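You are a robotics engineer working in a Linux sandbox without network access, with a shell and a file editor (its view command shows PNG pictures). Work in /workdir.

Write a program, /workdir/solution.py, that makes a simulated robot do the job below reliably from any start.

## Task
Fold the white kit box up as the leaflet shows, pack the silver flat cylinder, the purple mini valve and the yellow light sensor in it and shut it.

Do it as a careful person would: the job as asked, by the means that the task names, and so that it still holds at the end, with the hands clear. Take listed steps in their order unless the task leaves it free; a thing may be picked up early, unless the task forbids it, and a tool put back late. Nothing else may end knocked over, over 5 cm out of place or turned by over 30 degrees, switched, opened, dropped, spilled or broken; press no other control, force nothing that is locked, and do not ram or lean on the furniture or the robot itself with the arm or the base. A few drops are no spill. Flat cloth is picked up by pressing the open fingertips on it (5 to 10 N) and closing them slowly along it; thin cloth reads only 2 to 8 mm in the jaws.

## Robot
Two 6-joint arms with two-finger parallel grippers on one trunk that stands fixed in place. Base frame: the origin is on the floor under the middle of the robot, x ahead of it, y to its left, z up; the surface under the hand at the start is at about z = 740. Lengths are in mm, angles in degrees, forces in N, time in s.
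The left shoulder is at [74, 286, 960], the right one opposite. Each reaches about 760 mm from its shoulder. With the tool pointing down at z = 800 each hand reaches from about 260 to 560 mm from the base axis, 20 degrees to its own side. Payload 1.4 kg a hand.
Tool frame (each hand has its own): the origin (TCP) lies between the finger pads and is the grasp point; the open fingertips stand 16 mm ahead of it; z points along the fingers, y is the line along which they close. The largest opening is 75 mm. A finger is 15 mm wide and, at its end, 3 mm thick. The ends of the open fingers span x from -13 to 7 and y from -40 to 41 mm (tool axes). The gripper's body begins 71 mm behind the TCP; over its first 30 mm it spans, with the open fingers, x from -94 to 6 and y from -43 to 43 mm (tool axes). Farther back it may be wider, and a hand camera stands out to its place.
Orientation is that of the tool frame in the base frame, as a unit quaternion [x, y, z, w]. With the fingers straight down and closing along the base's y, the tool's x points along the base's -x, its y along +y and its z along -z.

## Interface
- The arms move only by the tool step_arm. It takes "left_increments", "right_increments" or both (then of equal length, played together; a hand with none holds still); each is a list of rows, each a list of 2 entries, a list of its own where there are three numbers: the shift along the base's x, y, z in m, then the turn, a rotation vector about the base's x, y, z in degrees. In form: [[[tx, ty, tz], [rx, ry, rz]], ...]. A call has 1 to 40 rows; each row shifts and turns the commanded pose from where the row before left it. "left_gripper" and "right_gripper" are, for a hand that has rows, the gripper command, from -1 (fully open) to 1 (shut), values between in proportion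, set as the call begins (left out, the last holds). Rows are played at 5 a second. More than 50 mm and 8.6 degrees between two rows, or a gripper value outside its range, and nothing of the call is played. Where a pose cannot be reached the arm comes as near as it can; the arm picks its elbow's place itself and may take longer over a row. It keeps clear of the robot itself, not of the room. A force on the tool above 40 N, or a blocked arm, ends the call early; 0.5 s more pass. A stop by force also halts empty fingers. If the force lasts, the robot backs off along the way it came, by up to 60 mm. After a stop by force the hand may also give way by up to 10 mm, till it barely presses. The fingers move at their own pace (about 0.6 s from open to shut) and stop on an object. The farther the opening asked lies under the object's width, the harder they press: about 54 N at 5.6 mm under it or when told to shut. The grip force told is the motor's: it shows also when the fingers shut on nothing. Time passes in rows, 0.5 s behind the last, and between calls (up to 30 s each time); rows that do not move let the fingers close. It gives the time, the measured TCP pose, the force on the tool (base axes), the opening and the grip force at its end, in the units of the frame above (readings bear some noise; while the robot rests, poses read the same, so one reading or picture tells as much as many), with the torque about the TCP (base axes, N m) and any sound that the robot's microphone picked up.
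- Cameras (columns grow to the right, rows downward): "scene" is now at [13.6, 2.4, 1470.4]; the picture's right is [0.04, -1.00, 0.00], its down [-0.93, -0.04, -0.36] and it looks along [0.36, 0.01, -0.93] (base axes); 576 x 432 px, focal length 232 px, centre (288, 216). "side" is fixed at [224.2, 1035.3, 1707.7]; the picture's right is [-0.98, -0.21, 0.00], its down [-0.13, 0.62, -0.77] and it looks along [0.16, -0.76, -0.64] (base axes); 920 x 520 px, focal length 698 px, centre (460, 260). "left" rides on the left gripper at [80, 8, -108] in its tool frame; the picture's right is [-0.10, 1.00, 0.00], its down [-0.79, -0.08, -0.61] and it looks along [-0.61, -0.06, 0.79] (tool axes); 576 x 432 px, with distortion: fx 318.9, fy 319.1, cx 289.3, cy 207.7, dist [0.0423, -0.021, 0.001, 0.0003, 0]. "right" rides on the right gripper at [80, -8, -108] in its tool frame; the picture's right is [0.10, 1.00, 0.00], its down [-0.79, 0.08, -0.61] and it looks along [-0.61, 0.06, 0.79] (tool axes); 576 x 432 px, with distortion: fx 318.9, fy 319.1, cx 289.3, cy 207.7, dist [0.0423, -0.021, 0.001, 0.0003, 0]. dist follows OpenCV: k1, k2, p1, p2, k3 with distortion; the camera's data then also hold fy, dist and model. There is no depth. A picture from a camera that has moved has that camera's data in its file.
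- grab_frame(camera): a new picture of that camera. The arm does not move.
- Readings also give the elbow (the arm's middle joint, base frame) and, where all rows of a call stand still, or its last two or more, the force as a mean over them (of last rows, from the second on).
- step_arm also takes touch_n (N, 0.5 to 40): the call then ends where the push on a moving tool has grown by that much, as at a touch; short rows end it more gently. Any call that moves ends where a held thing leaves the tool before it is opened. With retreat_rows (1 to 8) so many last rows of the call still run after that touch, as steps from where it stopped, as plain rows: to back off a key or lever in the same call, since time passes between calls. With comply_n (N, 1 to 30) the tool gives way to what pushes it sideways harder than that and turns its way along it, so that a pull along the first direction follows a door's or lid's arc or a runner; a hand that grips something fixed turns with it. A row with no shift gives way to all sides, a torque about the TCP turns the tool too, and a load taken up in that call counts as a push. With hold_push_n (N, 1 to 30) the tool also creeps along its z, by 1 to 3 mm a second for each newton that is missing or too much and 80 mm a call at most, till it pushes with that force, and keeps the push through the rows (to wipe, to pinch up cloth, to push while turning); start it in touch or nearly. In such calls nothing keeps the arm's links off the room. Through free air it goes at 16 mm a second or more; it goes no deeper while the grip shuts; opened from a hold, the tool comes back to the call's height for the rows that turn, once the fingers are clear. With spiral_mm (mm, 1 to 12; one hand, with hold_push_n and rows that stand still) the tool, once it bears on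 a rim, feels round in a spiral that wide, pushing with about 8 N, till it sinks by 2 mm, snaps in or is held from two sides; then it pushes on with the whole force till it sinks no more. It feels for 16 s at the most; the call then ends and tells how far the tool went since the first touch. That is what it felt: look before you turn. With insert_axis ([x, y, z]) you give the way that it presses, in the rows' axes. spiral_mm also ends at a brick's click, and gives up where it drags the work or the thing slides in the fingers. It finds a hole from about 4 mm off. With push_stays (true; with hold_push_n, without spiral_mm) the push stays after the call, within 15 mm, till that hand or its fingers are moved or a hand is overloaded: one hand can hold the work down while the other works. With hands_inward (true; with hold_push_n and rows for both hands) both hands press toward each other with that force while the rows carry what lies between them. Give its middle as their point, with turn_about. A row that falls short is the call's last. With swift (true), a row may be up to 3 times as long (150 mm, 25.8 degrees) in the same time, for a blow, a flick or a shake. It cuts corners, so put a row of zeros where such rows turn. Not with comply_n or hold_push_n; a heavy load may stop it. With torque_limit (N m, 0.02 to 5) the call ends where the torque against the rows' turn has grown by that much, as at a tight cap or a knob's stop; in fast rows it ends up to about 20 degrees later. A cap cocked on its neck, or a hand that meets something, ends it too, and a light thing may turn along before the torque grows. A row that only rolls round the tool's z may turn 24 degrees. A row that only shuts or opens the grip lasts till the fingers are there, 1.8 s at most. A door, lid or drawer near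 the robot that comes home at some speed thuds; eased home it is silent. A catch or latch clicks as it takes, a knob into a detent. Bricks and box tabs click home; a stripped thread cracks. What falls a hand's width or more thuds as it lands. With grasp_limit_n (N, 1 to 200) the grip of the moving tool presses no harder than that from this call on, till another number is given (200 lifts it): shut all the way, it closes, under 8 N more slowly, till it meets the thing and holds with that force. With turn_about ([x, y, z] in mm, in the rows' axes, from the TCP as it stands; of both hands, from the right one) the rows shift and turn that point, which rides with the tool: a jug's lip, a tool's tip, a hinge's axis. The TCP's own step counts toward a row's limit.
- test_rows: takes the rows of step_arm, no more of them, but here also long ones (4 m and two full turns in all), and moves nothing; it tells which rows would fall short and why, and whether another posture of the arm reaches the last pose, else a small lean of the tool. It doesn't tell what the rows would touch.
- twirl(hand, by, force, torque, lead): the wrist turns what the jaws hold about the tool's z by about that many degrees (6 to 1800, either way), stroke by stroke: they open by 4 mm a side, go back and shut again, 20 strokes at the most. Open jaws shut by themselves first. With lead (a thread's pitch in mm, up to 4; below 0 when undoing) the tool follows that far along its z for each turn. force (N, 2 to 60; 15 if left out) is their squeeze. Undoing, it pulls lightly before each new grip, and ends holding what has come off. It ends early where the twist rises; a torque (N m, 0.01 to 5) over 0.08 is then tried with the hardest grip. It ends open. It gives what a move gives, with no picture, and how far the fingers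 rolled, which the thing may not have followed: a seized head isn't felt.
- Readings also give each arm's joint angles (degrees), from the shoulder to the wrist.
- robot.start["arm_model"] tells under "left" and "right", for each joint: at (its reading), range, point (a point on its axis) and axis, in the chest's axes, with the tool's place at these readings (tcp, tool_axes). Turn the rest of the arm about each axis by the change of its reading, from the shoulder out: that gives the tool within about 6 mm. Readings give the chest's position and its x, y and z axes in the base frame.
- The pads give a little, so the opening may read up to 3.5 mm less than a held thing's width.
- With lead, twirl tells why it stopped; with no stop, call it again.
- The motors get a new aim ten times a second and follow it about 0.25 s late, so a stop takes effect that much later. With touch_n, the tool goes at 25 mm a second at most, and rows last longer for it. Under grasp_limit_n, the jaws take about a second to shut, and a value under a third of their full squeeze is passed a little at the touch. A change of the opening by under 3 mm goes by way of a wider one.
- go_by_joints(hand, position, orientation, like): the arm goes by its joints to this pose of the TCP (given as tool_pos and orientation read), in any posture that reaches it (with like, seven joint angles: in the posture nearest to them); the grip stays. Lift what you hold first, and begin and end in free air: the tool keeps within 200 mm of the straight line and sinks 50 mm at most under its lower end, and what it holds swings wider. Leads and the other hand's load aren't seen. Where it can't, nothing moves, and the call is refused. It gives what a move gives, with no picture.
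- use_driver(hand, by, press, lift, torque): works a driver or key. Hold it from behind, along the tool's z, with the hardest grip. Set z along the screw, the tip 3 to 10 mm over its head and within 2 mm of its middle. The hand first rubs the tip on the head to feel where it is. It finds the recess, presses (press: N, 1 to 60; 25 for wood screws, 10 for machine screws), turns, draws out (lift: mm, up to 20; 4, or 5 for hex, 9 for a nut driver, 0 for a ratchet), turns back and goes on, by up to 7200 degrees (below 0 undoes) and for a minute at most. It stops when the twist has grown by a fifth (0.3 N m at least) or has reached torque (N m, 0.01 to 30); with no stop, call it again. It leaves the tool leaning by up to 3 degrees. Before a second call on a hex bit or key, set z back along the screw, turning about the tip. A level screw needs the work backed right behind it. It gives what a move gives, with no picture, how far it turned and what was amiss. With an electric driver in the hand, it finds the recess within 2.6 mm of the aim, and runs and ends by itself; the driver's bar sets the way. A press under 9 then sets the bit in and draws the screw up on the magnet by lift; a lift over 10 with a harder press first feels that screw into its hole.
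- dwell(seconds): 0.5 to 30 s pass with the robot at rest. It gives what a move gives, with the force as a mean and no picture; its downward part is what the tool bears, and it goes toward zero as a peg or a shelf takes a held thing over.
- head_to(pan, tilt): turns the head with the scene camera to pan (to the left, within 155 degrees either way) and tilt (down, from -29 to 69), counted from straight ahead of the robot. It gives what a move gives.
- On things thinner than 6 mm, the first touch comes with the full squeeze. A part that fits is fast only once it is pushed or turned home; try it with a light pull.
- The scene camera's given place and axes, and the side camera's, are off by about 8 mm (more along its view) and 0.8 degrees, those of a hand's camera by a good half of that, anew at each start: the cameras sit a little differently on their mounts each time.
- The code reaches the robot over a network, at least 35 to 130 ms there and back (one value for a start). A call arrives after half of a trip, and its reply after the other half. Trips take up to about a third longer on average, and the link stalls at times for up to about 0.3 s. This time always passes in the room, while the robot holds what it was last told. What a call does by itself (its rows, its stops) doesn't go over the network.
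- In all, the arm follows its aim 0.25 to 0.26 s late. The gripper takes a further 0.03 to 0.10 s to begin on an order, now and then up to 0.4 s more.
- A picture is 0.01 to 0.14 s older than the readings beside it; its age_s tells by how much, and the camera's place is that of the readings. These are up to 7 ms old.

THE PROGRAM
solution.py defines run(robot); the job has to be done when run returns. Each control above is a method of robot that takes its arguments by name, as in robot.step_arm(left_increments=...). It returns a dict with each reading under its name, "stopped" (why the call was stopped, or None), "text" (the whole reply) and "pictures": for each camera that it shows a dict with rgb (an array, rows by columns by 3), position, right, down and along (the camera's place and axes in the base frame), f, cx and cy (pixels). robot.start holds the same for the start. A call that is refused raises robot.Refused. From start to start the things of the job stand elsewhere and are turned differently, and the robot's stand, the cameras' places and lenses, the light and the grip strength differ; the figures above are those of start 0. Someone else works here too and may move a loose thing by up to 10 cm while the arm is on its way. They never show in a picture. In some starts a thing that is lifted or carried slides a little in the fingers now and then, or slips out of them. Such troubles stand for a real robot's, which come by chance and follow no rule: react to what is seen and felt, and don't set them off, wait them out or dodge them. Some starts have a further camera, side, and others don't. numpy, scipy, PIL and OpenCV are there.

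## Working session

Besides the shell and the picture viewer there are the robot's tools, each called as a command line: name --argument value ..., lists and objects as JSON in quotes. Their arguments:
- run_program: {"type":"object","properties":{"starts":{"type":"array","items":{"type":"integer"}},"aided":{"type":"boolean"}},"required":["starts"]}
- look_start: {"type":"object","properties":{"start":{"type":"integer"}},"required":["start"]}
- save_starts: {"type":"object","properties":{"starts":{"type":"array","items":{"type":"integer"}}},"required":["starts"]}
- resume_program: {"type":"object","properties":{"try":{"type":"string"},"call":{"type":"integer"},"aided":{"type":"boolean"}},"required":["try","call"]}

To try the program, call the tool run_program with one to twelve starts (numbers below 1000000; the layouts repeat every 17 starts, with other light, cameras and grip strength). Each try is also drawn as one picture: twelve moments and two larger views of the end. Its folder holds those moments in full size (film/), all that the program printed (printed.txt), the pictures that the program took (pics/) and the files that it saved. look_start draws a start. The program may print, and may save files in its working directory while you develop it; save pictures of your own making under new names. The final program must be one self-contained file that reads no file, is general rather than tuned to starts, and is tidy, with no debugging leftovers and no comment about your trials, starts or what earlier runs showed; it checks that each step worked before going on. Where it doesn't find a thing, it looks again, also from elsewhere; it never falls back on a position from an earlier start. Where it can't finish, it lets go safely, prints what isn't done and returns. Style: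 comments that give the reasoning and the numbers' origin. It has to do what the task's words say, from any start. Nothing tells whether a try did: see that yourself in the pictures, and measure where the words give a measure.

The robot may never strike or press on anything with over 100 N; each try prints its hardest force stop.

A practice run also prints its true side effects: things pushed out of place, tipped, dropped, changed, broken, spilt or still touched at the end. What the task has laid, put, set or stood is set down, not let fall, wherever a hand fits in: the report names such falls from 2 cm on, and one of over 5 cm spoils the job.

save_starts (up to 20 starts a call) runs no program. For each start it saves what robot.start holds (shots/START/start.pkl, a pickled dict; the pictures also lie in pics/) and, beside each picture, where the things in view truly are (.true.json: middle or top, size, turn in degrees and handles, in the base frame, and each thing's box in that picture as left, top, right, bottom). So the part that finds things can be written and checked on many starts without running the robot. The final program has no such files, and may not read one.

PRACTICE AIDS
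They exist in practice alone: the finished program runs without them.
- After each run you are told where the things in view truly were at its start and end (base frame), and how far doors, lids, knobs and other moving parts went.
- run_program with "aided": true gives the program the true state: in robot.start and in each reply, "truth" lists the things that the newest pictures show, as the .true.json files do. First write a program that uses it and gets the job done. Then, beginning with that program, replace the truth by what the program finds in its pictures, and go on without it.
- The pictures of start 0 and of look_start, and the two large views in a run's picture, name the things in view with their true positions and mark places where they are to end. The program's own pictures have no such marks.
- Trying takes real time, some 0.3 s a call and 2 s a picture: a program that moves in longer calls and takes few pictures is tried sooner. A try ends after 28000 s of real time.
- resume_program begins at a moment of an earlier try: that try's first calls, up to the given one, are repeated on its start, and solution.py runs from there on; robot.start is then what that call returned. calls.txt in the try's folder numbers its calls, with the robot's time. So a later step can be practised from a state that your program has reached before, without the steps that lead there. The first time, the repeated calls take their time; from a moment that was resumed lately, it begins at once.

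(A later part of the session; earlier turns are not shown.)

```bash
cd /workdir && cat src/4_arm.py
```

```text
# ---------------------------------------------------------------------------------------------
# A soft arm: where it truly is, and what to command to get it somewhere with a given push
# ---------------------------------------------------------------------------------------------
# The figures were identified from the arms' readings and from their cameras' views of the blank.

STIFFNESS = np.array([80, 80, 80, 10, 10, 10.0])            # N m per radian of each joint's servo
FRICTION = np.array([0.25, 1.25, 0.75, 0.55, 0.55, 0.55])   # degrees by which it trails its command
GIVE = np.array([0.06, 0.025, 0.045, 0.22, 0.23, 0.08])     # degrees per N m that readings miss
PLAY = np.array([0.155, -0.07, 0.19, 0.2, 0.21, 0.05])      # backlash, taken up by the load
SAG = rot_y(-0.78)                                          # lean of the whole arm on its mount
# What is left to calibrate: six joint zeros, the shoulder's place, and the camera's shift and turn
# on its mount. These are their expected sizes.
ERROR_SIZES = np.array([0.8, 0.4, 0.6, 3, 3, 3, 4, 4, 4, 6, 4, 7, 0.5, 0.5, 0.5])
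FINGER_ENDS = np.array([[4.6, 38.7, TIP], [4.6, -38.7, TIP]])   # open fingers' corners, tool axes


def fractions(n, ease):
    """n equal steps; easing splits the last, since the arm overshoots a sudden stop."""
    return (np.r_[np.arange(1, n), n - 0.45, n - 0.15, n] if ease else np.arange(1, n + 1)) / n


class Arm:
    """Way points are (p, R) or (p, R, force) and refer to the working point, set with use()."""

    def __init__(self, hand, start):
        self.hand = hand
        self.point = np.array([0, 0, TIP])
        self.errors = np.zeros(len(ERROR_SIZES))
        self.sights, self.brightest, self.finger_pixels = [], 0, None
        self.q = self.command = self.joints(start)
        self.read(start)
        self.let_rest()
        self.lens = View(start['pictures'][hand])
        axes = Rotation.from_quat(start[hand + '_orientation']).as_matrix()
        self.mount = np.array([80, 8 * SIDE[hand], -108.0]), axes.T @ self.lens.R

    def joints(self, reply):
        """Both the joint readings and the pose are rounded, so the mean of the two is better."""
        told = np.delete(np.array(reply[self.hand + '_joint angles'], float), 2)
        q = inverse(self.hand, np.array(reply[self.hand + '_tool_pos'], float),
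                    Rotation.from_quat(reply[self.hand + '_orientation']).as_matrix())
        return told if q is None or abs(q - told).max() > 0.7 else (q + told) / 2

    def read(self, reply):
        """The push on the working point follows from how far the joints lag beyond friction."""
        q = self.joints(reply)
        slid = np.where(abs(q - self.q) > 0.25, np.sign(q - self.q), 0)
        trust = 1 / (FRICTION * np.where(slid == 0, 0.7, 0.4) + 0.05)
        lag = self.command - q - 0.8 * slid * FRICTION
        self.load = np.linalg.pinv(self.lag_per_newton(q) * trust[:, None]) @ (lag * trust)
        self.q, self.gap = q, reply[self.hand + '_finger_gap']

    def let_rest(self):
        """Aim at where the arm is, without any push."""
        self.goal, self.way, self.trim = self.q, np.zeros(6), np.zeros(6)
        self.force = self.load = ZERO
        self.aim = self.tip()

    def use(self, point):
        p, R = self.aim
        self.aim, self.point = (p + R @ (point - self.point), R), np.array(point, float)

    def jacobian(self, q, point):
        _, R, J = forward(self.hand, q)
        return J[:3] + np.cross(J[3:].T, R @ point).T

    def lag_per_newton(self, q):
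        return np.degrees(self.jacobian(q, self.point).T / 1000 / STIFFNESS[:, None])

    def bend(self, q, force):
        """What the joints give beyond their readings, under the arm's own weight and a push."""
        hand_weight = 14 * self.jacobian(q, [-40, -4 * SIDE[self.hand], -110])[2]
        torque = (hand_weight + self.jacobian(q, self.point).T @ force) / 1000
        forearm = 4 * sin(q[1] + q[2])
        torque[1:3] -= [5 * sin(q[1]) + forearm, forearm]
        return -GIVE * torque - PLAY * np.tanh(torque / 0.28)

    def bent_pose(self, bent, errors):
        p, R, _ = forward(self.hand, bent + errors[:6])
        base = shoulder(self.hand)
        return base + errors[6:9] + SAG @ (p - base), SAG @ R

    def true_pose(self, q, force):
        return self.bent_pose(q + self.bend(q, force), self.errors)

    def camera(self, tcp, errors):
        p, R = tcp
        return p + R @ (self.mount[0] + errors[9:12]), R @ rotation(errors[12:]) @ self.mount[1]

    def tip(self):
        p, R = self.true_pose(self.q, self.load)
        return p + R @ self.point, R

    def readings(self, p, R, point):
        """The joint readings that, but for bending, put that point of the tool at this pose, and
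        the degrees then left to the nearest joint limit."""
        base = shoulder(self.hand)
        tcp = base + SAG.T @ (p - R @ point - base - self.errors[6:9])
        q = inverse(self.hand, tcp, SAG.T @ R)
        if q is None:
            return None, -99.0
        q = q - self.errors[:6]
        return q, np.minimum(q - JOINT_RANGE[:, 0], JOINT_RANGE[:, 1] - q).min()

    def room(self, p, R):
        return self.readings(p, R, self.point)[1]

    def solve(self, p, R, force=ZERO):
        """The readings at which the working point truly has this pose."""
        q, room = self.readings(p, R, self.point)
        if room < -3:
            raise Setback(f'a pose is beyond the reach of the {self.hand} arm')
        return q - self.bend(q, force)

    def lead(self, q, force):
        """The command for q: ahead by each joint's friction and by the lag that gives the push."""
        step = (q - self.goal) / 0.2
        self.trim = self.trim * np.clip(1 - abs(step) / 10, 0, 1)
        self.way = np.clip(self.way + step, -1, 1)
        self.goal, self.force = q, force
        command = q + self.way * FRICTION + self.trim + self.lag_per_newton(q) @ force
        return np.clip(command, *(JOINT_RANGE + [0.5, -0.5]).T)

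    def nudge(self):
        """One more command for the joints that came to rest off their goal in free air."""
        miss = self.goal - self.q
        lever = np.maximum(length(self.jacobian(self.q, self.point).T), 120)
        off = np.radians(abs(miss)) * lever > 0.7
        again = off & (np.sign(miss) == np.sign(self.way)) & (abs(self.way) > 0.9)
        self.trim = np.where(again, self.trim + miss, np.where(off, 0, self.trim))
        self.way = np.where(off, np.sign(miss), self.way)
        return [self.lead(self.goal, self.force)]

    def line(self, way, step=25, turn=6):
        """Commands along straight lines, at most step mm, turn degrees and 4 N apart."""
        commands = []
        for point in way:
            p, R, force = (*point, ZERO)[:3]
            (p0, R0), force0 = self.aim, self.force
            spin = rotation_vector(R @ R0.T)
            n = int(np.ceil(max(1, length(p - p0) / step, length(spin) / turn,
                                length(force - force0) / 4)))
            for t in fractions(n, point is way[-1] and length(p - p0) / n > 8):
                push = force0 + t * (force - force0)
                q = self.solve(p0 + t * (p - p0), rotation(t * spin) @ R0, push)
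                commands.append(self.lead(q, push))
            self.aim = (p, R)
        return commands

    def swing(self, p, R):
        """Commands along a straight line in joint angles, which never leaves their ranges."""
        q0, q1 = self.goal, self.solve(p, R)
        n = int(np.ceil(max(1, (abs(q1 - q0) / [4, 4, 5, 7, 7, 7]).max())))
        self.aim = (p, R)
        return [self.lead(q0 + t * (q1 - q0), ZERO) for t in fractions(n, True)]

    def rows(self, commands):
        """The commands as rows of step_arm, within its 50 mm and 8.6 degrees."""
        rows, poses = [], [forward(self.hand, q) for q in (self.command, *commands)]
        for (p0, R0, _), (p1, R1, _) in zip(poses, poses[1:]):
            shift, spin = p1 - p0, rotation_vector(R1 @ R0.T)
            n = int(np.ceil(max(1, length(shift) / 48, length(spin) / 8.4)))
            rows += [[(shift / n / 1000).tolist(), (spin / n).tolist()]] * n
        return rows

    def add_sight(self, view, fit, lie):
        """Keep where the camera stood over the blank; lie numbers the blank's resting places."""
        to_box = np.kron(np.eye(2), fit.box.R.T)
        # No sight is trusted to better than 0.5 mm and 0.12 degrees.
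        covariance = to_box @ fit.covariance @ to_box.T + np.diag([0.5**2] * 3 + [0.12**2] * 3)
        self.sights.append((lie, self.q + self.bend(self.q, ZERO),
                            fit.box.R.T @ (view.p - fit.box.p), fit.box.R.T @ view.R,
                            np.linalg.inv(np.linalg.cholesky(covariance))))
        self.brightest = np.maximum(self.brightest, view.light)
        self.finger_pixels = np.array([self.find_finger(end) for end in FINGER_ENDS])

    def finger_mask(self):
        """The pixels that the open gripper takes up in its own camera's picture."""
        dark = np.uint8(self.brightest < 0.55 * np.percentile(self.brightest, 80))
        return cv2.dilate(dark, np.ones((7, 7), np.uint8)) > 0

    def fingers_view(self, errors):
        self.lens.p, self.lens.R = self.camera((ZERO, np.eye(3)), errors)
        return self.lens

    def find_finger(self, end):
        """The pixel of a finger's end. Only the fingers are dark in every picture."""
        view = self.fingers_view(0 * self.errors)
        guess = view.project(end)
        along = guess - view.project(end * [1, 1.03, 0.4])
        along /= length(along)
        across = np.array([-along[1], along[0]])
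        a, b = np.arange(-60, 45, 0.25), np.arange(-55, 55, 0.25)
        pixels = guess + a[:, None, None] * along + b[None, :, None] * across
        grey = map_coordinates(self.brightest, [pixels[..., 1], pixels[..., 0]], order=1)
        pieces = label(grey < (np.percentile(grey, 3) + np.median(grey)) / 2)[0]
        finger = pieces == np.bincount(pieces[0][pieces[0] > 0], minlength=1).argmax()
        last = np.nonzero(finger.sum(1) >= 12)[0][-1]
        return guess + a[last] * along + b[finger[last - 8]].mean() * across

    def misfit(self, errors, lies):
        """How badly these errors and places of the blank explain the sights, in expected sizes."""
        # The shoulder's x goes with the wrist pitch's zero, by 4 mm a degree.
        terms = [(errors - 4 * errors[3] * np.eye(len(errors))[6]) / ERROR_SIZES]
        for lie, bent, p, R, weight in self.sights:
            box, tcp = Box(*lies[lie]), self.bent_pose(bent, errors)
            camera_p, camera_R = self.camera(tcp, errors)
            seen = p + R @ camera_R.T @ (tcp[0] - camera_p)
            terms.append(weight @ np.r_[box.R.T @ (tcp[0] - box.p) - seen,
                                        rotation_vector(box.R.T @ camera_R @ R.T)])
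        if self.finger_pixels is not None:
            shown = self.fingers_view(errors).project(FINGER_ENDS)
            terms.append((shown - self.finger_pixels).ravel() / 0.4)
        return np.hstack(terms)

    def set_errors(self, errors):
        self.errors = errors
        p, R = self.true_pose(self.goal, self.force)
        self.aim = (p + R @ self.point, R)


# ---------------------------------------------------------------------------------------------
# The robot's controls
# ---------------------------------------------------------------------------------------------

class Mirror:
    """The robot as seen in a mirror at y = 0.

    Robot and blank are both symmetric, so a blank with its lid to the right is folded just as
    one with its lid to the left, with the hands swapped.
    """
    PLACE, TURN = np.array([1, -1, 1]), np.array([-1, 1, -1, 1])

    def __init__(self, robot):
        self.robot, self.start = robot, self.reply(robot.start)

    @staticmethod
    def name(key):
        hand, bar, rest = key.partition('_')
        return OTHER.get(hand, hand) + bar + rest

    def reply(self, real):
        reply = {self.name(key): value for key, value in real.items()}
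        for hand in SIDE:
            if hand + '_tool_pos' in reply:
                reply[hand + '_tool_pos'] = reply[hand + '_tool_pos'] * self.PLACE
                reply[hand + '_orientation'] = reply[hand + '_orientation'] * self.TURN
        reply['pictures'] = {self.name(camera): self.picture(picture)
                             for camera, picture in real.get('pictures', {}).items()}
        return reply

    def picture(self, real):
        return {**real, **{key: real[key] * self.PLACE for key in ('position', 'down', 'along')},
                'right': real['right'] * -self.PLACE, 'rgb': real['rgb'][:, ::-1],
                'cx': real['rgb'].shape[1] - 1 - real['cx'],
                'dist': real.get('dist', 0) * np.array([1, 1, 1, -1, 1])}

    def step_arm(self, **arguments):
        for key in arguments:
            if key.endswith('_increments'):
                arguments[key] = (np.array(arguments[key]) * [self.PLACE, -self.PLACE]).tolist()
        return self.reply(self.robot.step_arm(**{self.name(k): v for k, v in arguments.items()}))

    def go_by_joints(self, hand, position, orientation, like):
        return self.reply(self.robot.go_by_joints(
            hand=OTHER[hand], position=(position * self.PLACE).tolist(),
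            orientation=(orientation * self.TURN).tolist(), like=like))

    def grab_frame(self, camera):
        return self.reply(self.robot.grab_frame(camera=self.name(camera)))

    def dwell(self, seconds):
        return self.reply(self.robot.dwell(seconds=seconds))

    def head_to(self, pan, tilt):
        return self.reply(self.robot.head_to(pan=-pan, tilt=tilt))


class Rig:
    """Both arms and the cameras."""

    def __init__(self, robot):
        self.robot, self.refused = robot, robot.Refused
        self.arms = {hand: Arm(hand, robot.start) for hand in SIDE}
        self.clicks = 0
        self.adrift = set()     # hands whose commanded pose is only roughly known

    def mirror(self):
        """Go on in the mirror. Joint angles count the same way on both arms."""
        self.robot, real = Mirror(self.robot), self.arms
        self.arms = {hand: Arm(hand, self.robot.start) for hand in SIDE}
        for hand, arm in self.arms.items():
            arm.q, arm.command = real[OTHER[hand]].q, real[OTHER[hand]].command
            arm.let_rest()

    def take(self, reply):
        for arm in self.arms.values():
            arm.read(reply)
        self.clicks += sum(line.count('click') for line in reply['text'].split('\n')
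                           if line.startswith('heard'))

    def play(self, plans, gaps=None, wait=1, **options):
        """Send each hand's commands, then wait rows for the arm and the jaws to get there."""
        rows = {hand: self.arms[hand].rows(commands) for hand, commands in plans.items()}
        count = max(map(len, rows.values())) + wait
        for hand in rows:
            rows[hand] += [[[0, 0, 0], [0, 0, 0]]] * (count - len(rows[hand]))
        options.update({hand + '_gripper': 1 - gap / 37.5 for hand, gap in (gaps or {}).items()})
        for first in range(0, count, 40):
            try:
                reply = self.robot.step_arm(**{hand + '_increments': rows[hand][first:first + 40]
                                               for hand in rows}, **options)
            except self.refused as refusal:
                raise Setback(str(refusal))
            for hand, commands in plans.items():
                self.arms[hand].command = commands[-1]
            self.take(reply)
            if reply['stopped'] or 'out of reach' in reply['text']:
                # After a stop the robot takes both measured poses for its commands.
                for hand in SIDE if reply['stopped'] else plans:
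                    self.arms[hand].command = self.arms[hand].q
                    self.adrift.add(hand)
                reason = reply['stopped'] or 'an arm fell short of its pose'
                raise (Slip if 'left the tool' in reason else Setback)(reason)

    def anchor(self, hand):
        """Rows only add to the commanded pose; a move by the joints, in free air, sets it anew."""
        if hand in self.adrift:
            command = self.arms[hand].command
            p, R, _ = forward(hand, command)
            with suppress(self.refused):
                self.take(self.robot.go_by_joints(
                    hand=hand, position=p.tolist(), like=np.insert(command, 2, 0).tolist(),
                    orientation=Rotation.from_matrix(R).as_quat().tolist()))
                self.adrift.remove(hand)

    def move(self, hand, *way, step=25, turn=6, gap=None, wait=1, **options):
        self.play({hand: self.arms[hand].line(way, step, turn)},
                  None if gap is None else {hand: gap}, wait, **options)

    def swing(self, hand, point, gap=None):
        self.play({hand: self.arms[hand].swing(*point[:2])}, None if gap is None else {hand: gap})

    def pinch(self, hand, point, squeeze, step=25):
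        """Shut the jaws, which under a force limit takes them seven rows; returns the opening."""
        self.move(hand, point, step=step, gap=0, wait=7, grasp_limit_n=squeeze)
        return self.arms[hand].gap

    def open(self, hand, gap, point=None):
        self.move(hand, point or self.arms[hand].aim, gap=gap, wait=3)

    def settle(self, hand):
        """Bring the working point within 1.8 mm of its aim, in free air."""
        arm = self.arms[hand]
        for _ in range(3):
            if length(arm.tip()[0] - arm.aim[0]) > 1.8:
                self.play({hand: arm.nudge()})

    def insist(self, *hands, rounds=3):
        """Push harder, by the arms' 0.15 N a millimetre, while the work holds them back sideways.

        Returns the push that was added for the first hand.
        """
        arms = {hand: self.arms[hand] for hand in hands}
        before = arms[hands[0]].force
        for _ in range(rounds):
            lags = {hand: (arm.aim[0] - arm.tip()[0]) * [1, 1, 0] for hand, arm in arms.items()}
            if max(map(length, lags.values())) < 4:
                break
            self.play({hand: arm.line([(*arm.aim, arm.force + np.clip(0.15 * lags[hand], -2, 2))])
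                       for hand, arm in arms.items()})
        return arms[hands[0]].force - before

    def dwell(self, seconds):
        self.take(self.robot.dwell(seconds=seconds))

    def picture(self, camera):
        view = View(self.robot.grab_frame(camera=camera)['pictures'][camera])
        if camera in SIDE:
            arm = self.arms[camera]
            tcp = arm.true_pose(arm.q, arm.load)
            view.p, view.R = arm.camera(tcp, arm.errors)
            view.pivot = tcp[0]
        return view
```

```bash
cd /workdir && cat src/5_bench.py; cat runs/071_start100/printed.txt; ls runs/071_start100
```

```text
# ---------------------------------------------------------------------------------------------
# Getting about, looking and calibrating
# ---------------------------------------------------------------------------------------------

# Out to the sides, the hands are clear of the work and of the scene camera's view of it.
PARK = {hand: (np.array([109, 576 * s, 970.0]), tool(80 * s)) for hand, s in SIDE.items()}
# The first head pose shows the whole table; the others are for what is not seen from there.
HEAD_POSES = ((0, 60), (25, 55), (-25, 55), (0, 45), (0, 69))
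TABLE_MIDDLE = np.array([450.0, 0.0])


class Bench:
    """The rig with what it knows of the table and the box."""

    def __init__(self, robot):
        self.rig = Rig(robot)
        self.box = self.table = self.head = None
        self.scene_mount = (ZERO, np.eye(3))    # the scene camera's error, in its own axes
        self.lies, self.rough_lies = [], []     # the blank's places during calibration
        self.pins = {}                          # hand: where it presses the box down
        self.bends = [{}]                       # angles that hinges may have gone to unseen

    def at(self, point, R=DOWN, force=ZERO):
        return self.box.at(point, R, force)

    def where(self, hand):
        """The working point, in the box's axes."""
        return self.box.local(self.rig.arms[hand].tip()[0])

    def room(self, hand, p, R, gap=75):
        """How freely the hand stands with its fingertips at p: the least of the degrees left to
        its joints and half the millimetres to the table, the leaflet, the plate and the box."""
        room = self.rig.arms[hand].readings(p, R, [0, 0, TIP])[1]
        if room < 0:
            return room
        points = hand_points(gap) @ R.T + p - TIP * R[:, 2]
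        clear = min(self.table.clearance(points), points[:, 2].min() - TABLE + 8,
                    self.box.distance(points) + 8)
        return min(room, clear / 2)

    def overhead(self, hand, p, R, height):
        """The pose lifted to a height, and drawn toward the shoulder if out of reach there."""
        inward = rot_z(heading(shoulder(hand) - p))[:, 0]
        for share, back in product((1, 0.75, 0.5), range(0, 240, 20)):
            lifted = np.r_[p[:2], max(p[2], TABLE + share * height)] + back * inward
            if self.rig.arms[hand].room(lifted, R) > 4:
                return lifted, R
        return p, R

    def lift_off(self, hand, height):
        """Commands that take off any push and then go up."""
        arm = self.rig.arms[hand]
        self.pins.pop(hand, None)
        p, R = arm.aim
        if p[2] > TABLE + height - 2 and not arm.force.any():
            return []
        return arm.line([(p, R), self.overhead(hand, p, R, min(height, p[2] - TABLE + 40)),
                         self.overhead(hand, p, R, height)])

    def rise(self, hand, height=90):
        commands = self.lift_off(hand, height)
        if commands:
            self.rig.play({hand: commands})

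    def travel(self, hand, point, gap=None, height=90):
        """Go up to a safe height, swing across, and come down to the point."""
        arm = self.rig.arms[hand]
        self.rise(hand, height)
        self.rig.anchor(hand)
        above = self.overhead(hand, *point[:2], height)
        commands = arm.swing(*above)
        if length(above[0] - point[0]) > 1:
            commands += arm.line([point])
        self.rig.play({hand: commands}, None if gap is None else {hand: gap})

    def safe_height(self):
        """40 mm over the highest card."""
        top = max(outline[:, 2].max() for outline in self.box.outlines()) if self.box else TABLE
        return max(130, top - TABLE + 40)

    def park(self, *hands):
        for hand in hands or SIDE:
            arm = self.rig.arms[hand]
            arm.use([0, 0, TIP])
            if length(arm.aim[0] - PARK[hand][0]) > 40:
                self.travel(hand, PARK[hand], 75, self.safe_height())

    def pin(self, hand, u, v, R, push, z=0):
        """Hold the box down with the shut fingers, on card that lies z above the table."""
        if self.pins.get(hand) == (u, v):
            return
        self.rise(hand)
        self.rig.arms[hand].use([2, 0, TIP])
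        self.travel(hand, self.at([u, v, 90], R), 0)
        self.rig.move(hand, self.at([u, v, z + 14], R))
        self.rig.settle(hand)
        self.rig.move(hand, self.at([u, v, z + 2], R), self.at([u, v, z + 3], R, -push * UP),
                      step=4)
        # Each millimetre that the card lies higher than thought adds about a newton.
        felt = self.where(hand)[2] - 1.5
        if abs(felt - z - 3) > 3:
            self.rig.move(hand, self.at([u, v, felt], R, -push * UP), step=4)
        self.pins[hand] = (u, v)

    def scene(self, head=HEAD_POSES[0]):
        if head != self.head:
            self.rig.robot.head_to(pan=head[0], tilt=head[1])
            self.rig.dwell(0.5)
            self.head = head
        view = self.rig.picture('scene')
        view.p, view.R = view.p + view.R @ self.scene_mount[0], view.R @ self.scene_mount[1]
        view.pivot = view.p if self.box is None else self.box.p
        return view

    def find_blank(self):
        """Find the flat blank anywhere on the table, and the table round it."""
        self.park()
        for head in HEAD_POSES:
            view = self.scene(head)
            place = view.find_box([None], TABLE_MIDDLE, 400, range(0, 360, 4))
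            if place is not None:
                self.box = Box(*place)
                self.table = Table(view, self.box)
                return
        raise Setback('the blank is not in sight')

    def find_box(self):
        """Find the box again after it has been moved."""
        self.park()
        x, y, yaw = self.box.place
        shapes = [self.box.bent(angles).angle for angles in self.bends]
        for head in HEAD_POSES:
            reach, turn = (150, 45) if head == HEAD_POSES[0] else (300, 180)
            place = self.scene(head).find_box(shapes, np.array([x, y]), reach,
                                              yaw + np.arange(-turn, turn, 3))
            if place is not None:
                self.box = Box(*place, self.box.angle)
                return
        raise Setback('the box is not in sight')

    def look(self, camera, *guesses):
        """Correct the box's place from a picture, and measure the hinges named in the guesses.

        A fit only finds edges near its start, so the guesses list angles to start from.
        """
        view = self.scene() if camera == 'scene' else self.rig.picture(camera)
        hinges = sorted({name for guess in guesses for name in guess})
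        starts = [dict(zip(guess, angles)) for guess in guesses or [{}]
                  for angles in product(*map(np.atleast_1d, guess.values()))]
        reaches = (5, 3, 2, 2) if camera == 'scene' else (14, 8, 5, 3)
        doubt = [6, 6, 1.5, 0.3, 0.3, 2] + [8] * len(hinges)
        fit = max((view.fit(self.box.bent(start), reaches, doubt, hinges) for start in starts),
                  key=lambda each: each.support)
        if len(fit.hits) < 25 or fit.share < 0.3:
            raise Setback('the box is not where it was')
        self.box = Box(*fit.box.place, fit.box.angle)
        return self.box.angle

    def first_sights(self, hand):
        """Poses from which the hand's camera sees the blank's middle, wherever it lies."""
        middle = self.at([0, 70 + 50 * SIDE[hand], 0])[0]
        toward = heading(middle - shoulder(hand))
        poses = []
        for turn, roll in ((0, 0), (-35, 0), (35, 0), (0, 60), (0, -60), (-18, 30), (18, -30)):
            # The fingers leave the camera's view free round this line of the tool.
            options = [(middle - R @ [-30, 0, 150], R)
                       for R in (tool(toward + turn, tilt, roll) for tilt in (8, 16, 24, 32, 40))]
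            poses += [pose for pose in options if self.room(hand, *pose) > 12][:1]
        return poses[:4]

    def working_sights(self, hand):
        """Poses round the blank with the wrist turned as it will be in the folding."""
        s = SIDE[hand]
        poses = [(self.box.p + [u, 70 + s * v, z], R) for u, v, z, R in (
            (-40, 150, 190, tool(-40 * s, 5)), (60, 160, 110, tool(-90 * s, 20)),
            (-110, 150, 100, tool(-90 * s, 20)), (-60, 230, 80, rot_x(-45 * s) @ DOWN),
            (60, 200, 70, rot_x(-35 * s) @ DOWN), (-60, 60, 90, rot_x(-20 * s) @ DOWN),
            (0, 40, 110, tool(-45 * s, 25, 60 * s)), (-40, 170, 70, tool(-30 * s, -5)))]
        return [pose for pose in poses if self.room(hand, *pose) > 4]

    def calibrate(self, poses):
        """Fit both arms' errors, the blank's place and the scene camera to sights of the blank."""
        self.lies.append(self.box.place)
        self.rough_lies.append(self.box.place)
        for hand in ('right', 'left'):
            arm, planned, good = self.rig.arms[hand], poses(hand), 0
            for pose in planned:
                # Each sight corrects the arm's model, and with it the reach.
                if arm.room(*pose) < 0:
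                    continue
                self.travel(hand, pose, 75, 70)
                view = self.rig.picture(hand)
                # Before its first sight the wrist may be 6 degrees off, too far for one fit.
                turns = [(0, 0)] + [(4, 0), (-4, 0), (0, 4), (0, -4)] * (good == 0)
                fit = max((view.fit(self.box.moved(np.r_[ZERO, turn, 0], view.pivot),
                                    (30, 20, 14, 10, 6, 4, 3), [20, 20, 20, 5, 5, 5])
                           for turn in turns), key=lambda each: len(each.hits))
                if len(fit.hits) > 70 and fit.share > 0.55:
                    arm.add_sight(view, fit, len(self.lies) - 1)
                    self.adjust()
                    good += 1
            self.park(hand)
            if good < max(2, len(planned) / 2):
                raise Setback(f"the {hand} hand's camera does not make out the blank")
        view = self.scene()
        view.pivot = view.p
        fit = view.fit(self.box, (14, 9, 5, 3, 2), [8, 8, 12, 0.8, 0.8, 0.8])
        if fit.share < 0.6:
            raise Setback('the blank has moved')
        turn = self.box.R @ fit.box.R.T
        p, R = self.box.p + turn @ (view.p - fit.box.p), turn @ view.R
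        shift, axes = self.scene_mount
        self.scene_mount = (shift + axes @ view.R.T @ (p - view.p), axes @ view.R.T @ R)
        view.p, view.R = p, R
        self.table = Table(view, self.box)
        return True

    def adjust(self):
        arms, n = list(self.rig.arms.values()), len(ERROR_SIZES)

        def misfit(z):
            lies = z[2 * n:].reshape(-1, 3)
            terms = [arm.misfit(errors, lies) for arm, errors in zip(arms, (z[:n], z[n:2 * n]))]
            # The scene camera puts the blank within about 12 mm and 1.5 degrees.
            return np.hstack(terms + [((lies - self.rough_lies) / [12, 12, 1.5]).ravel()])

        # The robust loss, which discounts a bad sight, only converges from near the answer.
        z = least_squares(misfit, np.hstack([arm.errors for arm in arms] + self.lies),
                          method='lm', ftol=1e-3).x
        z = least_squares(misfit, z, x_scale='jac', loss='soft_l1', f_scale=2, max_nfev=4).x
        for arm, errors in zip(arms, (z[:n], z[n:2 * n])):
            arm.set_errors(errors)
        self.lies = list(z[2 * n:].reshape(-1, 3))
        self.box = Box(*self.lies[-1])

    def slide_spots(self, path):
        """For each hand, where and how it can best press on the blank all along its path."""
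        def poses(hand, u, v, tilt, roll):
            spots = [box.at([u, v, CARD])[0] for box in (path[0], path[len(path) // 2], path[-1])]
            return [(p, tool(heading(p - shoulder(hand)), tilt, roll)) for p in spots]

        def rated(hand, along):
            for option in product((0, -55, 55), along, (12, 24, 36), (80, -80, 0)):
                way = poses(hand, *option)
                room = min(min(self.room(hand, p + 8 * UP, R, 0),
                               self.rig.arms[hand].room(p + 90 * UP, R),
                               self.table.inside(*p[:2])[0] / 2, 12) for p, R in way)
                yield option, room, np.array([p + R @ WRIST for p, R in way])

        def merit(pair):
            # The wrists' housings meet when the wrists are about 150 mm apart. The table resists
            # a turn at the pressed panels' corners, so the fingers need a long lever between them.
            (left, left_room, left_wrist), (right, right_room, right_wrist) = pair
            apart = (length(left_wrist - right_wrist).min() - 165) / 3
            return min(left_room, right_room, apart, 7) + (left_room + right_room) / 10 + (
                left[1] - right[1] - left[2] - right[2]) / 60

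        left, right = max(product(rated('left', (303, 250, 200, 160)),
                                  rated('right', (-160, -105, -50))), key=merit)
        return {'left': left[0], 'right': right[0]}

    def slide(self, goal, within=7):
        """Slide the open blank to goal under both hands' shut fingers, which grip it better than
        the table does. Returns whether it lies there."""
        if self.lies_at(goal, within):
            return True
        start, arms = self.box.place, self.rig.arms
        way = np.r_[goal[:2] - start[:2], wrap(goal[2] - start[2])]
        count = int(length(way * [1, 1, 4]) / 15) + 3
        path = [Box(*(start + t * way)) for t in np.linspace(0, 1, count)]
        ways = {}
        for hand, (u, v, tilt, roll) in self.slide_spots(path).items():
            def axes(p):
                return tool(heading(p - shoulder(hand)), tilt, roll)

            self.pin(hand, u, v, self.box.R.T @ axes(self.at([u, v, 0])[0]), 8)
            spots = [box.at(self.where(hand) - UP)[0] for box in path]
            # The table drags with half the push, which would leave a soft arm 25 mm behind.
            ways[hand] = [(p, axes(p), 4 * (p - last) / max(length(p - last), 3) - 8 * UP)
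                          for last, p in zip(spots, spots[1:])]
        self.rig.play({hand: arms[hand].line(ways[hand], 15) for hand in SIDE})
        self.rig.insist(*SIDE, rounds=2)
        self.rig.play({hand: arm.line([(arm.tip()[0], arm.aim[1], -8 * UP)])
                       for hand, arm in arms.items()})
        self.box = Box(*goal, self.box.angle)
        for hand in SIDE:
            self.rise(hand)
        self.find_box()
        return self.lies_at(goal, within)

    def lies_at(self, goal, within):
        x, y, yaw = self.box.place - goal
        return abs(x) < within and abs(y) < 2 * within and abs(wrap(yaw)) < within / 3


calls.txt
film
film.png
pics
printed.txt
solution.py
```

```bash
cd /workdir && sed -n 305,428p src/7_fold.py; cat runs/071_start99/printed.txt; echo; tail -150 runs/071_start99/calls.txt | cut -c1-200 | head -150
```

```text
            return np.r_[front, min(start[1] + start[2] + more, 100) * np.array([0.56, 0.44])]

        if start[2] < 80:
            # The inner finger lays the inner wall level; the other comes down outside the front.
            arm.use([1, 27.5, TIP])
            self.travel('right', face(start, 10, 0, 12, 35), 55, 115)
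            rig.move('right', face(start, 10, 0, 10))
            rig.move('right', face(start, 10, 0), face(bent(72, 7), 10, 1),
                     face(bent(90, 19), 8, 2), step=8)
            rig.move('right', face(bent(90, 35), 4, 3.5), face(bent(90, 100), 0, 4.5), step=6)
            # The jaws narrow as they sink, which wipes the inner wall down and back.
            for gap, v, z, push in ((53, -94, 38, 5), (44, -85, 33, 5),
                                    (30, -85, 20, 9), (30, -85, 10, 7)):
                arm.use([1, -gap / 2, TIP])
                with self.giving_way():
                    rig.move('right', self.at([-10, v, z], DOWN, -push * UP), gap=gap, step=4,
                             wait=2, grasp_limit_n=200)
                if z < 35 and self.where('right')[2] > 44:
                    raise Setback('a finger has landed on the front wall')
            arm.use([1, -5, TIP])
            with self.giving_way():
                rig.pinch('right', self.at([-10, -85, 10], DOWN, -UP), 40, step=4)
            # Let go at once, the inner wall could spring past its slots.
            rig.open('right', 13)
            rig.open('right', 20, self.at([-10, -86, 12]))
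            arm.use([1, 0, TIP])
        else:
            arm.use([1, 0, TIP])
            self.travel('right', self.at([-10, -78, 85]), 30)
        # The tabs now stand on their slots' rims. A light pinch lets the wall slide down into them.
        self.expect({'front': 90, 'top': 82, 'inner': 98})
        grip = self.at([-10, -80, 24])
        for squeeze, push in ((9, 17), (9, 19), (16, 21), (9, 21)):
            with self.giving_way():
                rig.move('right', grip, gap=20)
                if self.where('right')[2] > 40:
                    raise Setback('a finger has landed on the front wall')
                rig.settle('right')
                # The double wall is 9 mm thick; if it reads more, the tabs are short of the slots.
                if rig.pinch('right', grip, squeeze) > 12:
                    rig.pinch('right', grip, 40)
                    continue
                if arm.gap < 5:
                    break
                rig.move('right', self.at([-10, -80, 14], DOWN, -push * UP), step=4)
                rig.move('right', arm.tip())
            if rig.clicks >= 2:
                break
        rig.open('right', 24)
        self.rise('right', 100)
        return rig.clicks >= 2

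    def on_front_wall(self, tipped=0):
        """The right hand's grip on the double wall, with the tray tipped about its front edge."""
        turn = rot_x(tipped)
        return self.at([-10, -83, 0] + turn @ [0, 5, 26], turn @ DOWN, -tipped / 7 * UP)

    def take_front_wall(self):
        self.rig.arms['right'].use([1, 0, TIP])
        self.travel('right', self.at([-10, -78, 85]), 30)
        self.look('right')
        self.rig.move('right', self.on_front_wall())
        if self.rig.pinch('right', self.on_front_wall(), 25) < 5:
            raise Setback('the jaws missed the front wall')

    def leave_front_wall(self):
        self.rig.open('right', 30)
        self.rig.move('right', self.at([-10, -78, 85]))
        self.look('right')

    def shift_tray(self):
        """Slide the tray by its front wall to where the left hand reaches both wings."""
        if self.lies_at(self.lid_place, 9):
            return True
        self.travel('left', self.at([0, 250, 130], rot_x(-45) @ DOWN), height=100)
        self.take_front_wall()
        self.box = Box(*self.lid_place, self.box.angle)
        self.rig.move('right', self.on_front_wall(), step=12, turn=3)
        self.rig.settle('right')
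        self.leave_front_wall()
        return self.lies_at(self.lid_place, 9)

    def pin_for_lid(self):
        self.pin('right', 0, -17, tool(90, 37), 20)

    def look_at_lid(self, *guesses):
        """The scene camera sees the whole lid, of which the working hand sees only the end."""
        known = {name: self.box.angle[name] for name in LID}
        return self.look('scene', *[{**known, **guess} for guess in guesses])

    def raise_lid(self):
        """Take the flap between the fingers and bring the back wall up square by the lid."""
        rig, arm = self.rig, self.rig.arms['left']
        flat = self.box.spot('flap', [0, 323.5, 0])[0][2] < TABLE + 45
        start = np.array([5, 4, 0] if flat else [self.box.angle[name] for name in LID])
        raised = np.maximum([20, 22, 0], start * [1, 1, 0])

        def bent(angles):
            return self.box.bent(dict(zip(LID, angles)))

        def under(angles, short=0, low=0):
            slant = self.box.R @ rot_x(-50) @ DOWN
            p = bent(angles).spot('flap', [25, 323.5, -1.5])[0] + 21 * slant[:, 2]
            return p - low * UP + short * self.box.R[:, 1], slant

        def held(*angles, short=0, taut=0):
            # A pull along the lid makes the back wall's crease give rather than the lid's.
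            p, R = bent(angles).spot('flap', [25, 303.5 + short, 0])
            return p, R @ ASKEW, bent(angles).spot('lid', ZERO)[1] @ [0, 3 * taut, 2 * taut]

        # The open jaws take in an end that is up to 20 mm lower or higher than it was seen.
        arm.use([1, 37.5, TIP])
        self.travel('left', under(start, 45, -10), 75, 60 + 3 * start[0])
        rig.move('left', under(start, 38, 8))
        rig.settle('left')
        if flat:
            # A flat end is lifted off the table by tipping the tray, and laid on the lower finger.
            self.take_front_wall()
            rig.move('right', self.on_front_wall(14), turn=3)
        rig.move('left', under(start, 0, 8), step=10)
        if flat:
            rig.move('right', self.on_front_wall(), turn=3)
            self.leave_front_wall()
        self.pin_for_lid()
Beginning the step anew: stopped in row 4 (right hand): the force on the tool passed its limit at 40 N (the readings are from after the stop); the commanded pose is now the measured one.
Beginning the step anew: an arm fell short of its pose.
Beginning the step anew: the box is not where it was.
Beginning the step anew: an arm fell short of its pose.
Not done: shutting the lid, and all that comes after it.

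485 1244.6 s dwell
486 1244.7 s grab_frame
487 1245.0 s grab_frame
488 1250.7 s step_arm
489 1252.4 s step_arm
490 1253.4 s step_arm
491 1254.4 s step_arm
492 1255.5 s step_arm
493 1257.5 s step_arm
494 1262.0 s step_arm
495 1264.8 s step_arm
496 1265.8 s step_arm
497 1266.8 s step_arm
498 1267.9 s step_arm
499 1272.8 s step_arm
500 1275.2 s step_arm
501 1277.8 s step_arm
502 1279.3 s step_arm
503 1281.9 s step_arm
504 1283.6 s step_arm
505 1284.6 s step_arm
506 1286.3 s step_arm
507 1288.9 s step_arm
508 1292.5 s step_arm
509 1294.2 s step_arm
510 1295.2 s step_arm
511 1296.2 s step_arm
512 1297.7 s step_arm
513 1298.7 s step_arm
514 1299.7 s step_arm
515 1301.0 s step_arm
516 1302.7 s step_arm
517 1304.9 s step_arm
518 1306.3 s step_arm
519 1308.6 s step_arm
520 1311.8 s step_arm
521 1312.7 s go_by_joints
522 1320.1 s step_arm
523 1322.6 s step_arm
524 1323.4 s go_by_joints
525 1330.2 s step_arm
526 1330.4 s grab_frame
527 1334.5 s dwell
528 1334.7 s grab_frame
529 1334.9 s grab_frame
530 1340.9 s step_arm
531 1342.5 s step_arm
532 1343.5 s step_arm
533 1344.6 s step_arm
534 1345.6 s step_arm
535 1347.7 s step_arm
536 1349.5 s step_arm
537 1354.5 s step_arm
538 1357.4 s step_arm
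539 1358.4 s step_arm
540 1361.5 s step_arm
541 1363.9 s step_arm
542 1366.5 s step_arm
543 1368.0 s step_arm
544 1370.7 s step_arm
545 1372.3 s step_arm
546 1373.3 s step_arm
547 1374.3 s step_arm
548 1375.4 s step_arm
549 1377.0 s step_arm
550 1379.7 s step_arm
551 1383.3 s step_arm
552 1384.9 s step_arm
553 1386.0 s step_arm
554 1387.4 s step_arm
555 1388.4 s step_arm
556 1389.5 s step_arm
557 1390.5 s step_arm
558 1392.1 s step_arm
559 1394.0 s step_arm
560 1396.8 s step_arm
561 1399.5 s step_arm
562 1405.1 s step_arm
563 1407.2 s step_arm
564 1408.8 s step_arm
565 1410.5 s step_arm
566 1412.9 s step_arm
567 1416.1 s step_arm
568 1418.3 s step_arm
569 1420.0 s step_arm
570 1422.2 s step_arm
571 1423.6 s step_arm
572 1425.9 s step_arm
573 1426.7 s go_by_joints
574 1434.0 s step_arm
575 1436.4 s step_arm
576 1444.3 s step_arm
577 1444.4 s grab_frame
578 1448.6 s dwell
579 1448.8 s grab_frame
580 1448.9 s grab_frame
581 1450.7 s step_arm
582 1451.9 s step_arm
583 1453.3 s step_arm
584 1455.2 s step_arm
585 1455.3 s grab_frame
586 1459.5 s dwell
587 1459.7 s grab_frame
588 1459.9 s grab_frame
589 1465.6 s step_arm
590 1467.2 s step_arm
591 1468.3 s step_arm
592 1469.3 s step_arm
593 1470.3 s step_arm
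594 1472.4 s step_arm
595 1477.9 s step_arm
596 1480.8 s step_arm
597 1481.8 s step_arm
598 1482.9 s step_arm
599 1486.5 s step_arm
600 1489.0 s step_arm
601 1491.6 s step_arm
602 1493.1 s step_arm
603 1495.5 s step_arm
604 1497.1 s step_arm
605 1498.1 s step_arm
606 1499.2 s step_arm
607 1500.2 s step_arm
608 1501.8 s step_arm
609 1504.5 s step_arm
610 1508.1 s step_arm
611 1509.8 s step_arm
612 1510.8 s step_arm
613 1511.8 s step_arm
614 1512.9 s step_arm
615 1514.3 s step_arm
616 1515.9 s step_arm
617 1517.8 s step_arm
618 1520.6 s step_arm
619 1523.3 s step_arm
620 1529.5 s step_arm
621 1531.6 s step_arm
622 1533.2 s step_arm
623 1534.9 s step_arm
624 1537.3 s step_arm
625 1538.8 s step_arm
626 1540.4 s step_arm
627 1542.7 s step_arm
628 1544.1 s step_arm
629 1546.4 s step_arm
630 1549.6 s step_arm
631 1550.5 s go_by_joints
632 1558.1 s step_arm
633 1560.6 s step_arm
634 1568.0 s step_arm
```

```bash
cd /workdir && cat hooks.py build; cat ends
```

```text
# ============ development hooks ============
import base64, inspect, pickle, traceback, builtins, re
np.set_printoptions(precision=1, suppress=True, linewidth=250)
_log = open('log.txt', 'w')
def print(*a):
    _log.write(re.sub(r'\[ +', '[', re.sub(' +', ' ', ' '.join(str(x) for x in a))) + '\n'); _log.flush()
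TRUE = {'back wall': 'back', 'lid': 'lid', 'lid flap': 'flap', 'front wall': 'front', 'wall top': 'top', 'inner wall': 'inner'}
for _k, _s in (('right', '+'), ('left', '-')):
    TRUE.update({_k + ' side': 'side' + _s, _k + ' front ear': 'front ear' + _s, _k + ' back ear': 'back ear' + _s, _k + ' lid wing': 'wing' + _s})
class Spy:
    def __init__(s, robot, n=0): s.r, s.n, s.start, s.Refused, s.truth, s.last = robot, n, robot.start, robot.Refused, {}, None
    def __getattr__(s, name):
        def call(**k):
            r = getattr(s.r, name)(**k); s.n += 1
            if name == 'test_rows': return r
            s.last = r; s.truth = {t['name']: t for t in r.get('truth') or []}; return r
        return call
PROBE = False; cv2.setNumThreads(1)
TRUST = False
class D: job = spy = None; pics = []; told = {}; depth = 0
def truth():
    m = isinstance(D.job.rig.robot, Mirror); out = {}
    for n, t in D.spy.truth.items():
        if 'now' in t:
            k = TRUE.get(n[14:])
            if k: out[k.translate(str.maketrans('+-', '-+')) if m else k] = round(t['now'])
        elif n == 'white kit box' or n in PARTS:
            x, y, z = t['centre']; yaw = t['yaw']
            if m: y, yaw = -y, wrap(180 - yaw)
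            out['box' if n[0] == 'w' else n.split()[-1]] = (round(x), round(y), round(yaw), round(z - 740)) + (('tilt', t['tilt']) if t.get('tilt') else ())
    return out
def news():
    t = truth(); ch = {k: v for k, v in t.items() if k not in D.told or (v != D.told[k] if isinstance(v, tuple) else abs(v - D.told[k]) > 1)}; D.told.update(ch)
    return ' '.join(f"{k.replace(' ', '_')}={str(v).replace(' ', '')}" for k, v in ch.items())
def caller():
    f = inspect.currentframe().f_back.f_back; names = []
    while f:
        if f.f_code.co_name in dir(Job) and f.f_code.co_name not in ('attempt',) and not f.f_code.co_name.startswith('_'): names.append((f.f_code.co_name, f.f_lineno))
        f = f.f_back
    return '/'.join(n for n, _ in names[::-1][:2]) + (f':{names[-1][1]}' if names else '')
_play = Rig.play
def play(s, plans, *a, **k):
    try: _play(s, plans, *a, **k)
    finally:
        j = D.job; out = []
        for h in plans:
            arm = s.arms[h]; p = arm.tip()[0]; R = j.box.R if j.box else np.eye(3)
            out.append(f"{h[0]}{np.round(j.box.local(p) if j.box else p).astype(int)} e{np.round((p - arm.aim[0]) @ R).astype(int)} F{np.round(arm.load @ R).astype(int)} g{arm.gap:.0f}")
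        known = ('stops so far', 'time', 'left_', 'right_', 'chest', 'head pan', 'left joints allow', 'right joints allow')
        extra = [l[:200] for l in D.spy.last['text'].split('\n') if l and not l.startswith(known)] if D.spy.last else []
        if PROBE:
            for h in plans:
                p, R, _ = forward(h, s.arms[h].command); P = hand_points(round(s.arms[h].gap)) @ R.T + p
                d = np.hypot(np.hypot(np.maximum(P[:, 0] - 160, 0), np.maximum(abs(P[:, 2] - 841) - 25, 0)), np.maximum(abs(P[:, 1]) - 435, 0)).min()
                if d < 32:
                    t = D.spy.test_rows(**{(OTHER[h] if isinstance(s.robot, Mirror) else h) + '_increments': [[[-0.004, 0, 0], [0, 0, 0]]] * 9})['text']; out.append(f'PLATE {d:.0f} ' + t[:150].replace('\n', '|'))
        print(' ', D.spy.n, caller(), *out, news(), *(['NOTE', extra] if extra else []))
Rig.play = play
_picture = Rig.picture
def picture(s, camera):
    v = _picture(s, camera); j = D.job; real = list(D.spy.last['pictures'].values())[0]
    pic = s.robot.picture(real) if isinstance(s.robot, Mirror) else real
    D.pics.append(dict(n=D.spy.n, cam=camera, tag=caller(), pic={**pic, 'rgb': cv2.imencode('.png', np.ascontiguousarray(pic['rgb']))[1]}, pose=(v.p, v.R, v.pivot), truth=truth(), box=j.box and (j.box.place, dict(j.box.angle))))
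    return v
Rig.picture = picture
_look = Bench.look
def look(s, camera, *g):
    before = s.box.place
    try:
        if not TRUST or not g: return _look(s, camera, *g)
        D.spy.grab_frame(camera=OTHER.get(camera, camera) if isinstance(s.rig.robot, Mirror) else camera)
        true = {n: truth().get(n, D.told.get(n, g[0].get(n, 0))) for x in g for n in x}
        try: _look(s, camera, true)
        except Setback: pass
        s.box = s.box.bent(true); return s.box.angle
    finally:
        t = truth(); h = sorted({n for x in g for n in x}); D.pics[-1].update(pose=(D.fitview.p, D.fitview.R, D.fitview.pivot), guesses=g, result=(s.box.place, dict(s.box.angle)))
        print(' ', D.spy.n, 'LOOK', camera, 'd', s.box.place - before, 'err', s.box.place - t['box'][:3] if 'box' in t else '?', *[f'{n}={s.box.angle[n]:.0f}({t.get(n)})' for n in h], D.fit, news())
Bench.look = look
_fit = View.fit
def fit(s, *a, **k):
    f = _fit(s, *a, **k)
    if getattr(D, 'fitview', None) is not s or f.support > D.best: D.fitview, D.best, D.fit = s, f.support, f'{len(f.hits)}/{len(f.sought)}'
    return f
View.fit = fit
_part = View.find_part
def find_part(s, name, *a, **k):
    p = _part(s, name, *a, **k); D.pics[-1].update(pose=(s.p, s.R, s.pivot)); print(' ', D.spy.n, 'PART', name, p, truth().get(name.split()[-1])); return p
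View.find_part = find_part
_adjust = Bench.adjust
def adjust(s):
    _adjust(s); z = np.hstack([a.misfit(a.errors, s.lies) for a in s.rig.arms.values()]); print(' ', D.spy.n, 'SIGHT', D.fit, 'chi', round((z**2).sum()), len(z), s.box.place, news())
Bench.adjust = adjust
CLASSES = {c.__name__: c for c in (Job, Rig, Arm, Box, Table, View, Mirror)}
def freeze(x):
    if isinstance(x, Spy): return ('@spy',)
    if isinstance(x, type): return None
    if isinstance(x, Mirror): return ('@mirror',)
    if isinstance(x, View): return ('@', 'View', {k: v for k, v in x.__dict__.items() if k in ('p', 'R', 'focal', 'centre', 'distortion')})
    if type(x).__name__ in CLASSES: return ('@', type(x).__name__, freeze(x.__dict__))
    if isinstance(x, dict): return {k: freeze(v) for k, v in x.items()}
    if isinstance(x, np.ndarray) and x.size > 50000 and x.dtype == np.float32: return np.uint8(np.clip(x, 0, 255))
    return x
def thaw(x):
    if isinstance(x, tuple) and x and isinstance(x[0], str):
        if x[0] == '@spy': return D.spy
        if x[0] == '@mirror': m = Mirror.__new__(Mirror); m.robot = D.spy; return m
        if x[0] == '@': o = CLASSES[x[1]].__new__(CLASSES[x[1]]); o.__dict__ = thaw(x[2]); return o
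    if isinstance(x, dict): return {k: thaw(v) for k, v in x.items()}
    if isinstance(x, np.ndarray) and x.size > 50000 and x.dtype == np.uint8: return np.float32(x)
    return x
import zlib
def run(robot):
    skip = 0
    if RESUME:
        skip, n, state = pickle.loads(zlib.decompress(base64.b64decode(RESUME))); D.spy = Spy(robot, n); D.job = thaw(state); D.job.rig.refused = robot.Refused
    else: D.spy = Spy(robot); D.job = Job(D.spy)
    job = D.job; count = [0]; real = Job.attempt
    def attempt(s, step, arguments, tries):
        k = count[0]; count[0] += 1
        if k < skip: return True
        if k >= STOP_AT: return False
        open(f'ck_{k}.pkl', 'wb').write(zlib.compress(pickle.dumps((k, D.spy.n, freeze(job)))))
        name = step.__name__ + str([a for a in arguments if isinstance(a, (str, int))] or '')
        def logged(*a):
            print('STEP', k, name, 'call', D.spy.n); ok = step(*a); print('DONE' if ok else 'FAILED', k, name); return ok
        return real(s, logged, arguments, tries)
    Job.attempt = attempt
    try: _run(robot, job)
    except Exception: print(traceback.format_exc())
    finally:
        pickle.dump(D.pics, open('log.pkl', 'wb')); print('END', D.spy.n, truth())
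#!/bin/bash
# build [dev [stop_at [run_dir step]]]
cd /workdir
if [ "$1" != dev ]; then cat src/[1-9]*.py > solution.py
else ( cat src/[1-9]*.py | sed 's/^def run(robot):/def _run(robot, job):/; /^    job = Job(robot)$/d'; cat hooks.py; echo "STOP_AT = ${2:-99}"; [ -n "$X" ] && cat $X
  if [ -n "$3" ]; then echo "RESUME = '$(base64 -w0 runs/$3/ck_$4.pkl)'"; grep -m1 "^STEP $4 " runs/$3/log.txt >&2; else echo "RESUME = None"; fi ) > solution.py
fi
python3 -m py_compile solution.py && python3 -m pyflakes solution.py 2>/dev/null | head
#!/bin/bash
# ends RUN: setbacks, failed steps and the last known lid angles
for d in /workdir/runs/$1*; do echo "$(basename $d): $(grep -h '^FAILED' $d/log.txt | awk '{printf "%s ", $2}') | back $(grep -o ' back=[0-9-]* \| back=[0-9-]*$' $d/log.txt | tail -1) $(grep -o ' lid=[0-9-]* \| lid=[0-9-]*$' $d/log.txt | tail -1) $(grep -o ' flap=[0-9-]* \| flap=[0-9-]*$' $d/log.txt | tail -1) $(grep -h '^Not\|Error' $d/log.txt)"; awk '/^STEP/{s=$2" "$3} /^Beginning/{print "    " s, substr($0,26,90)}' $d/log.txt; done
```

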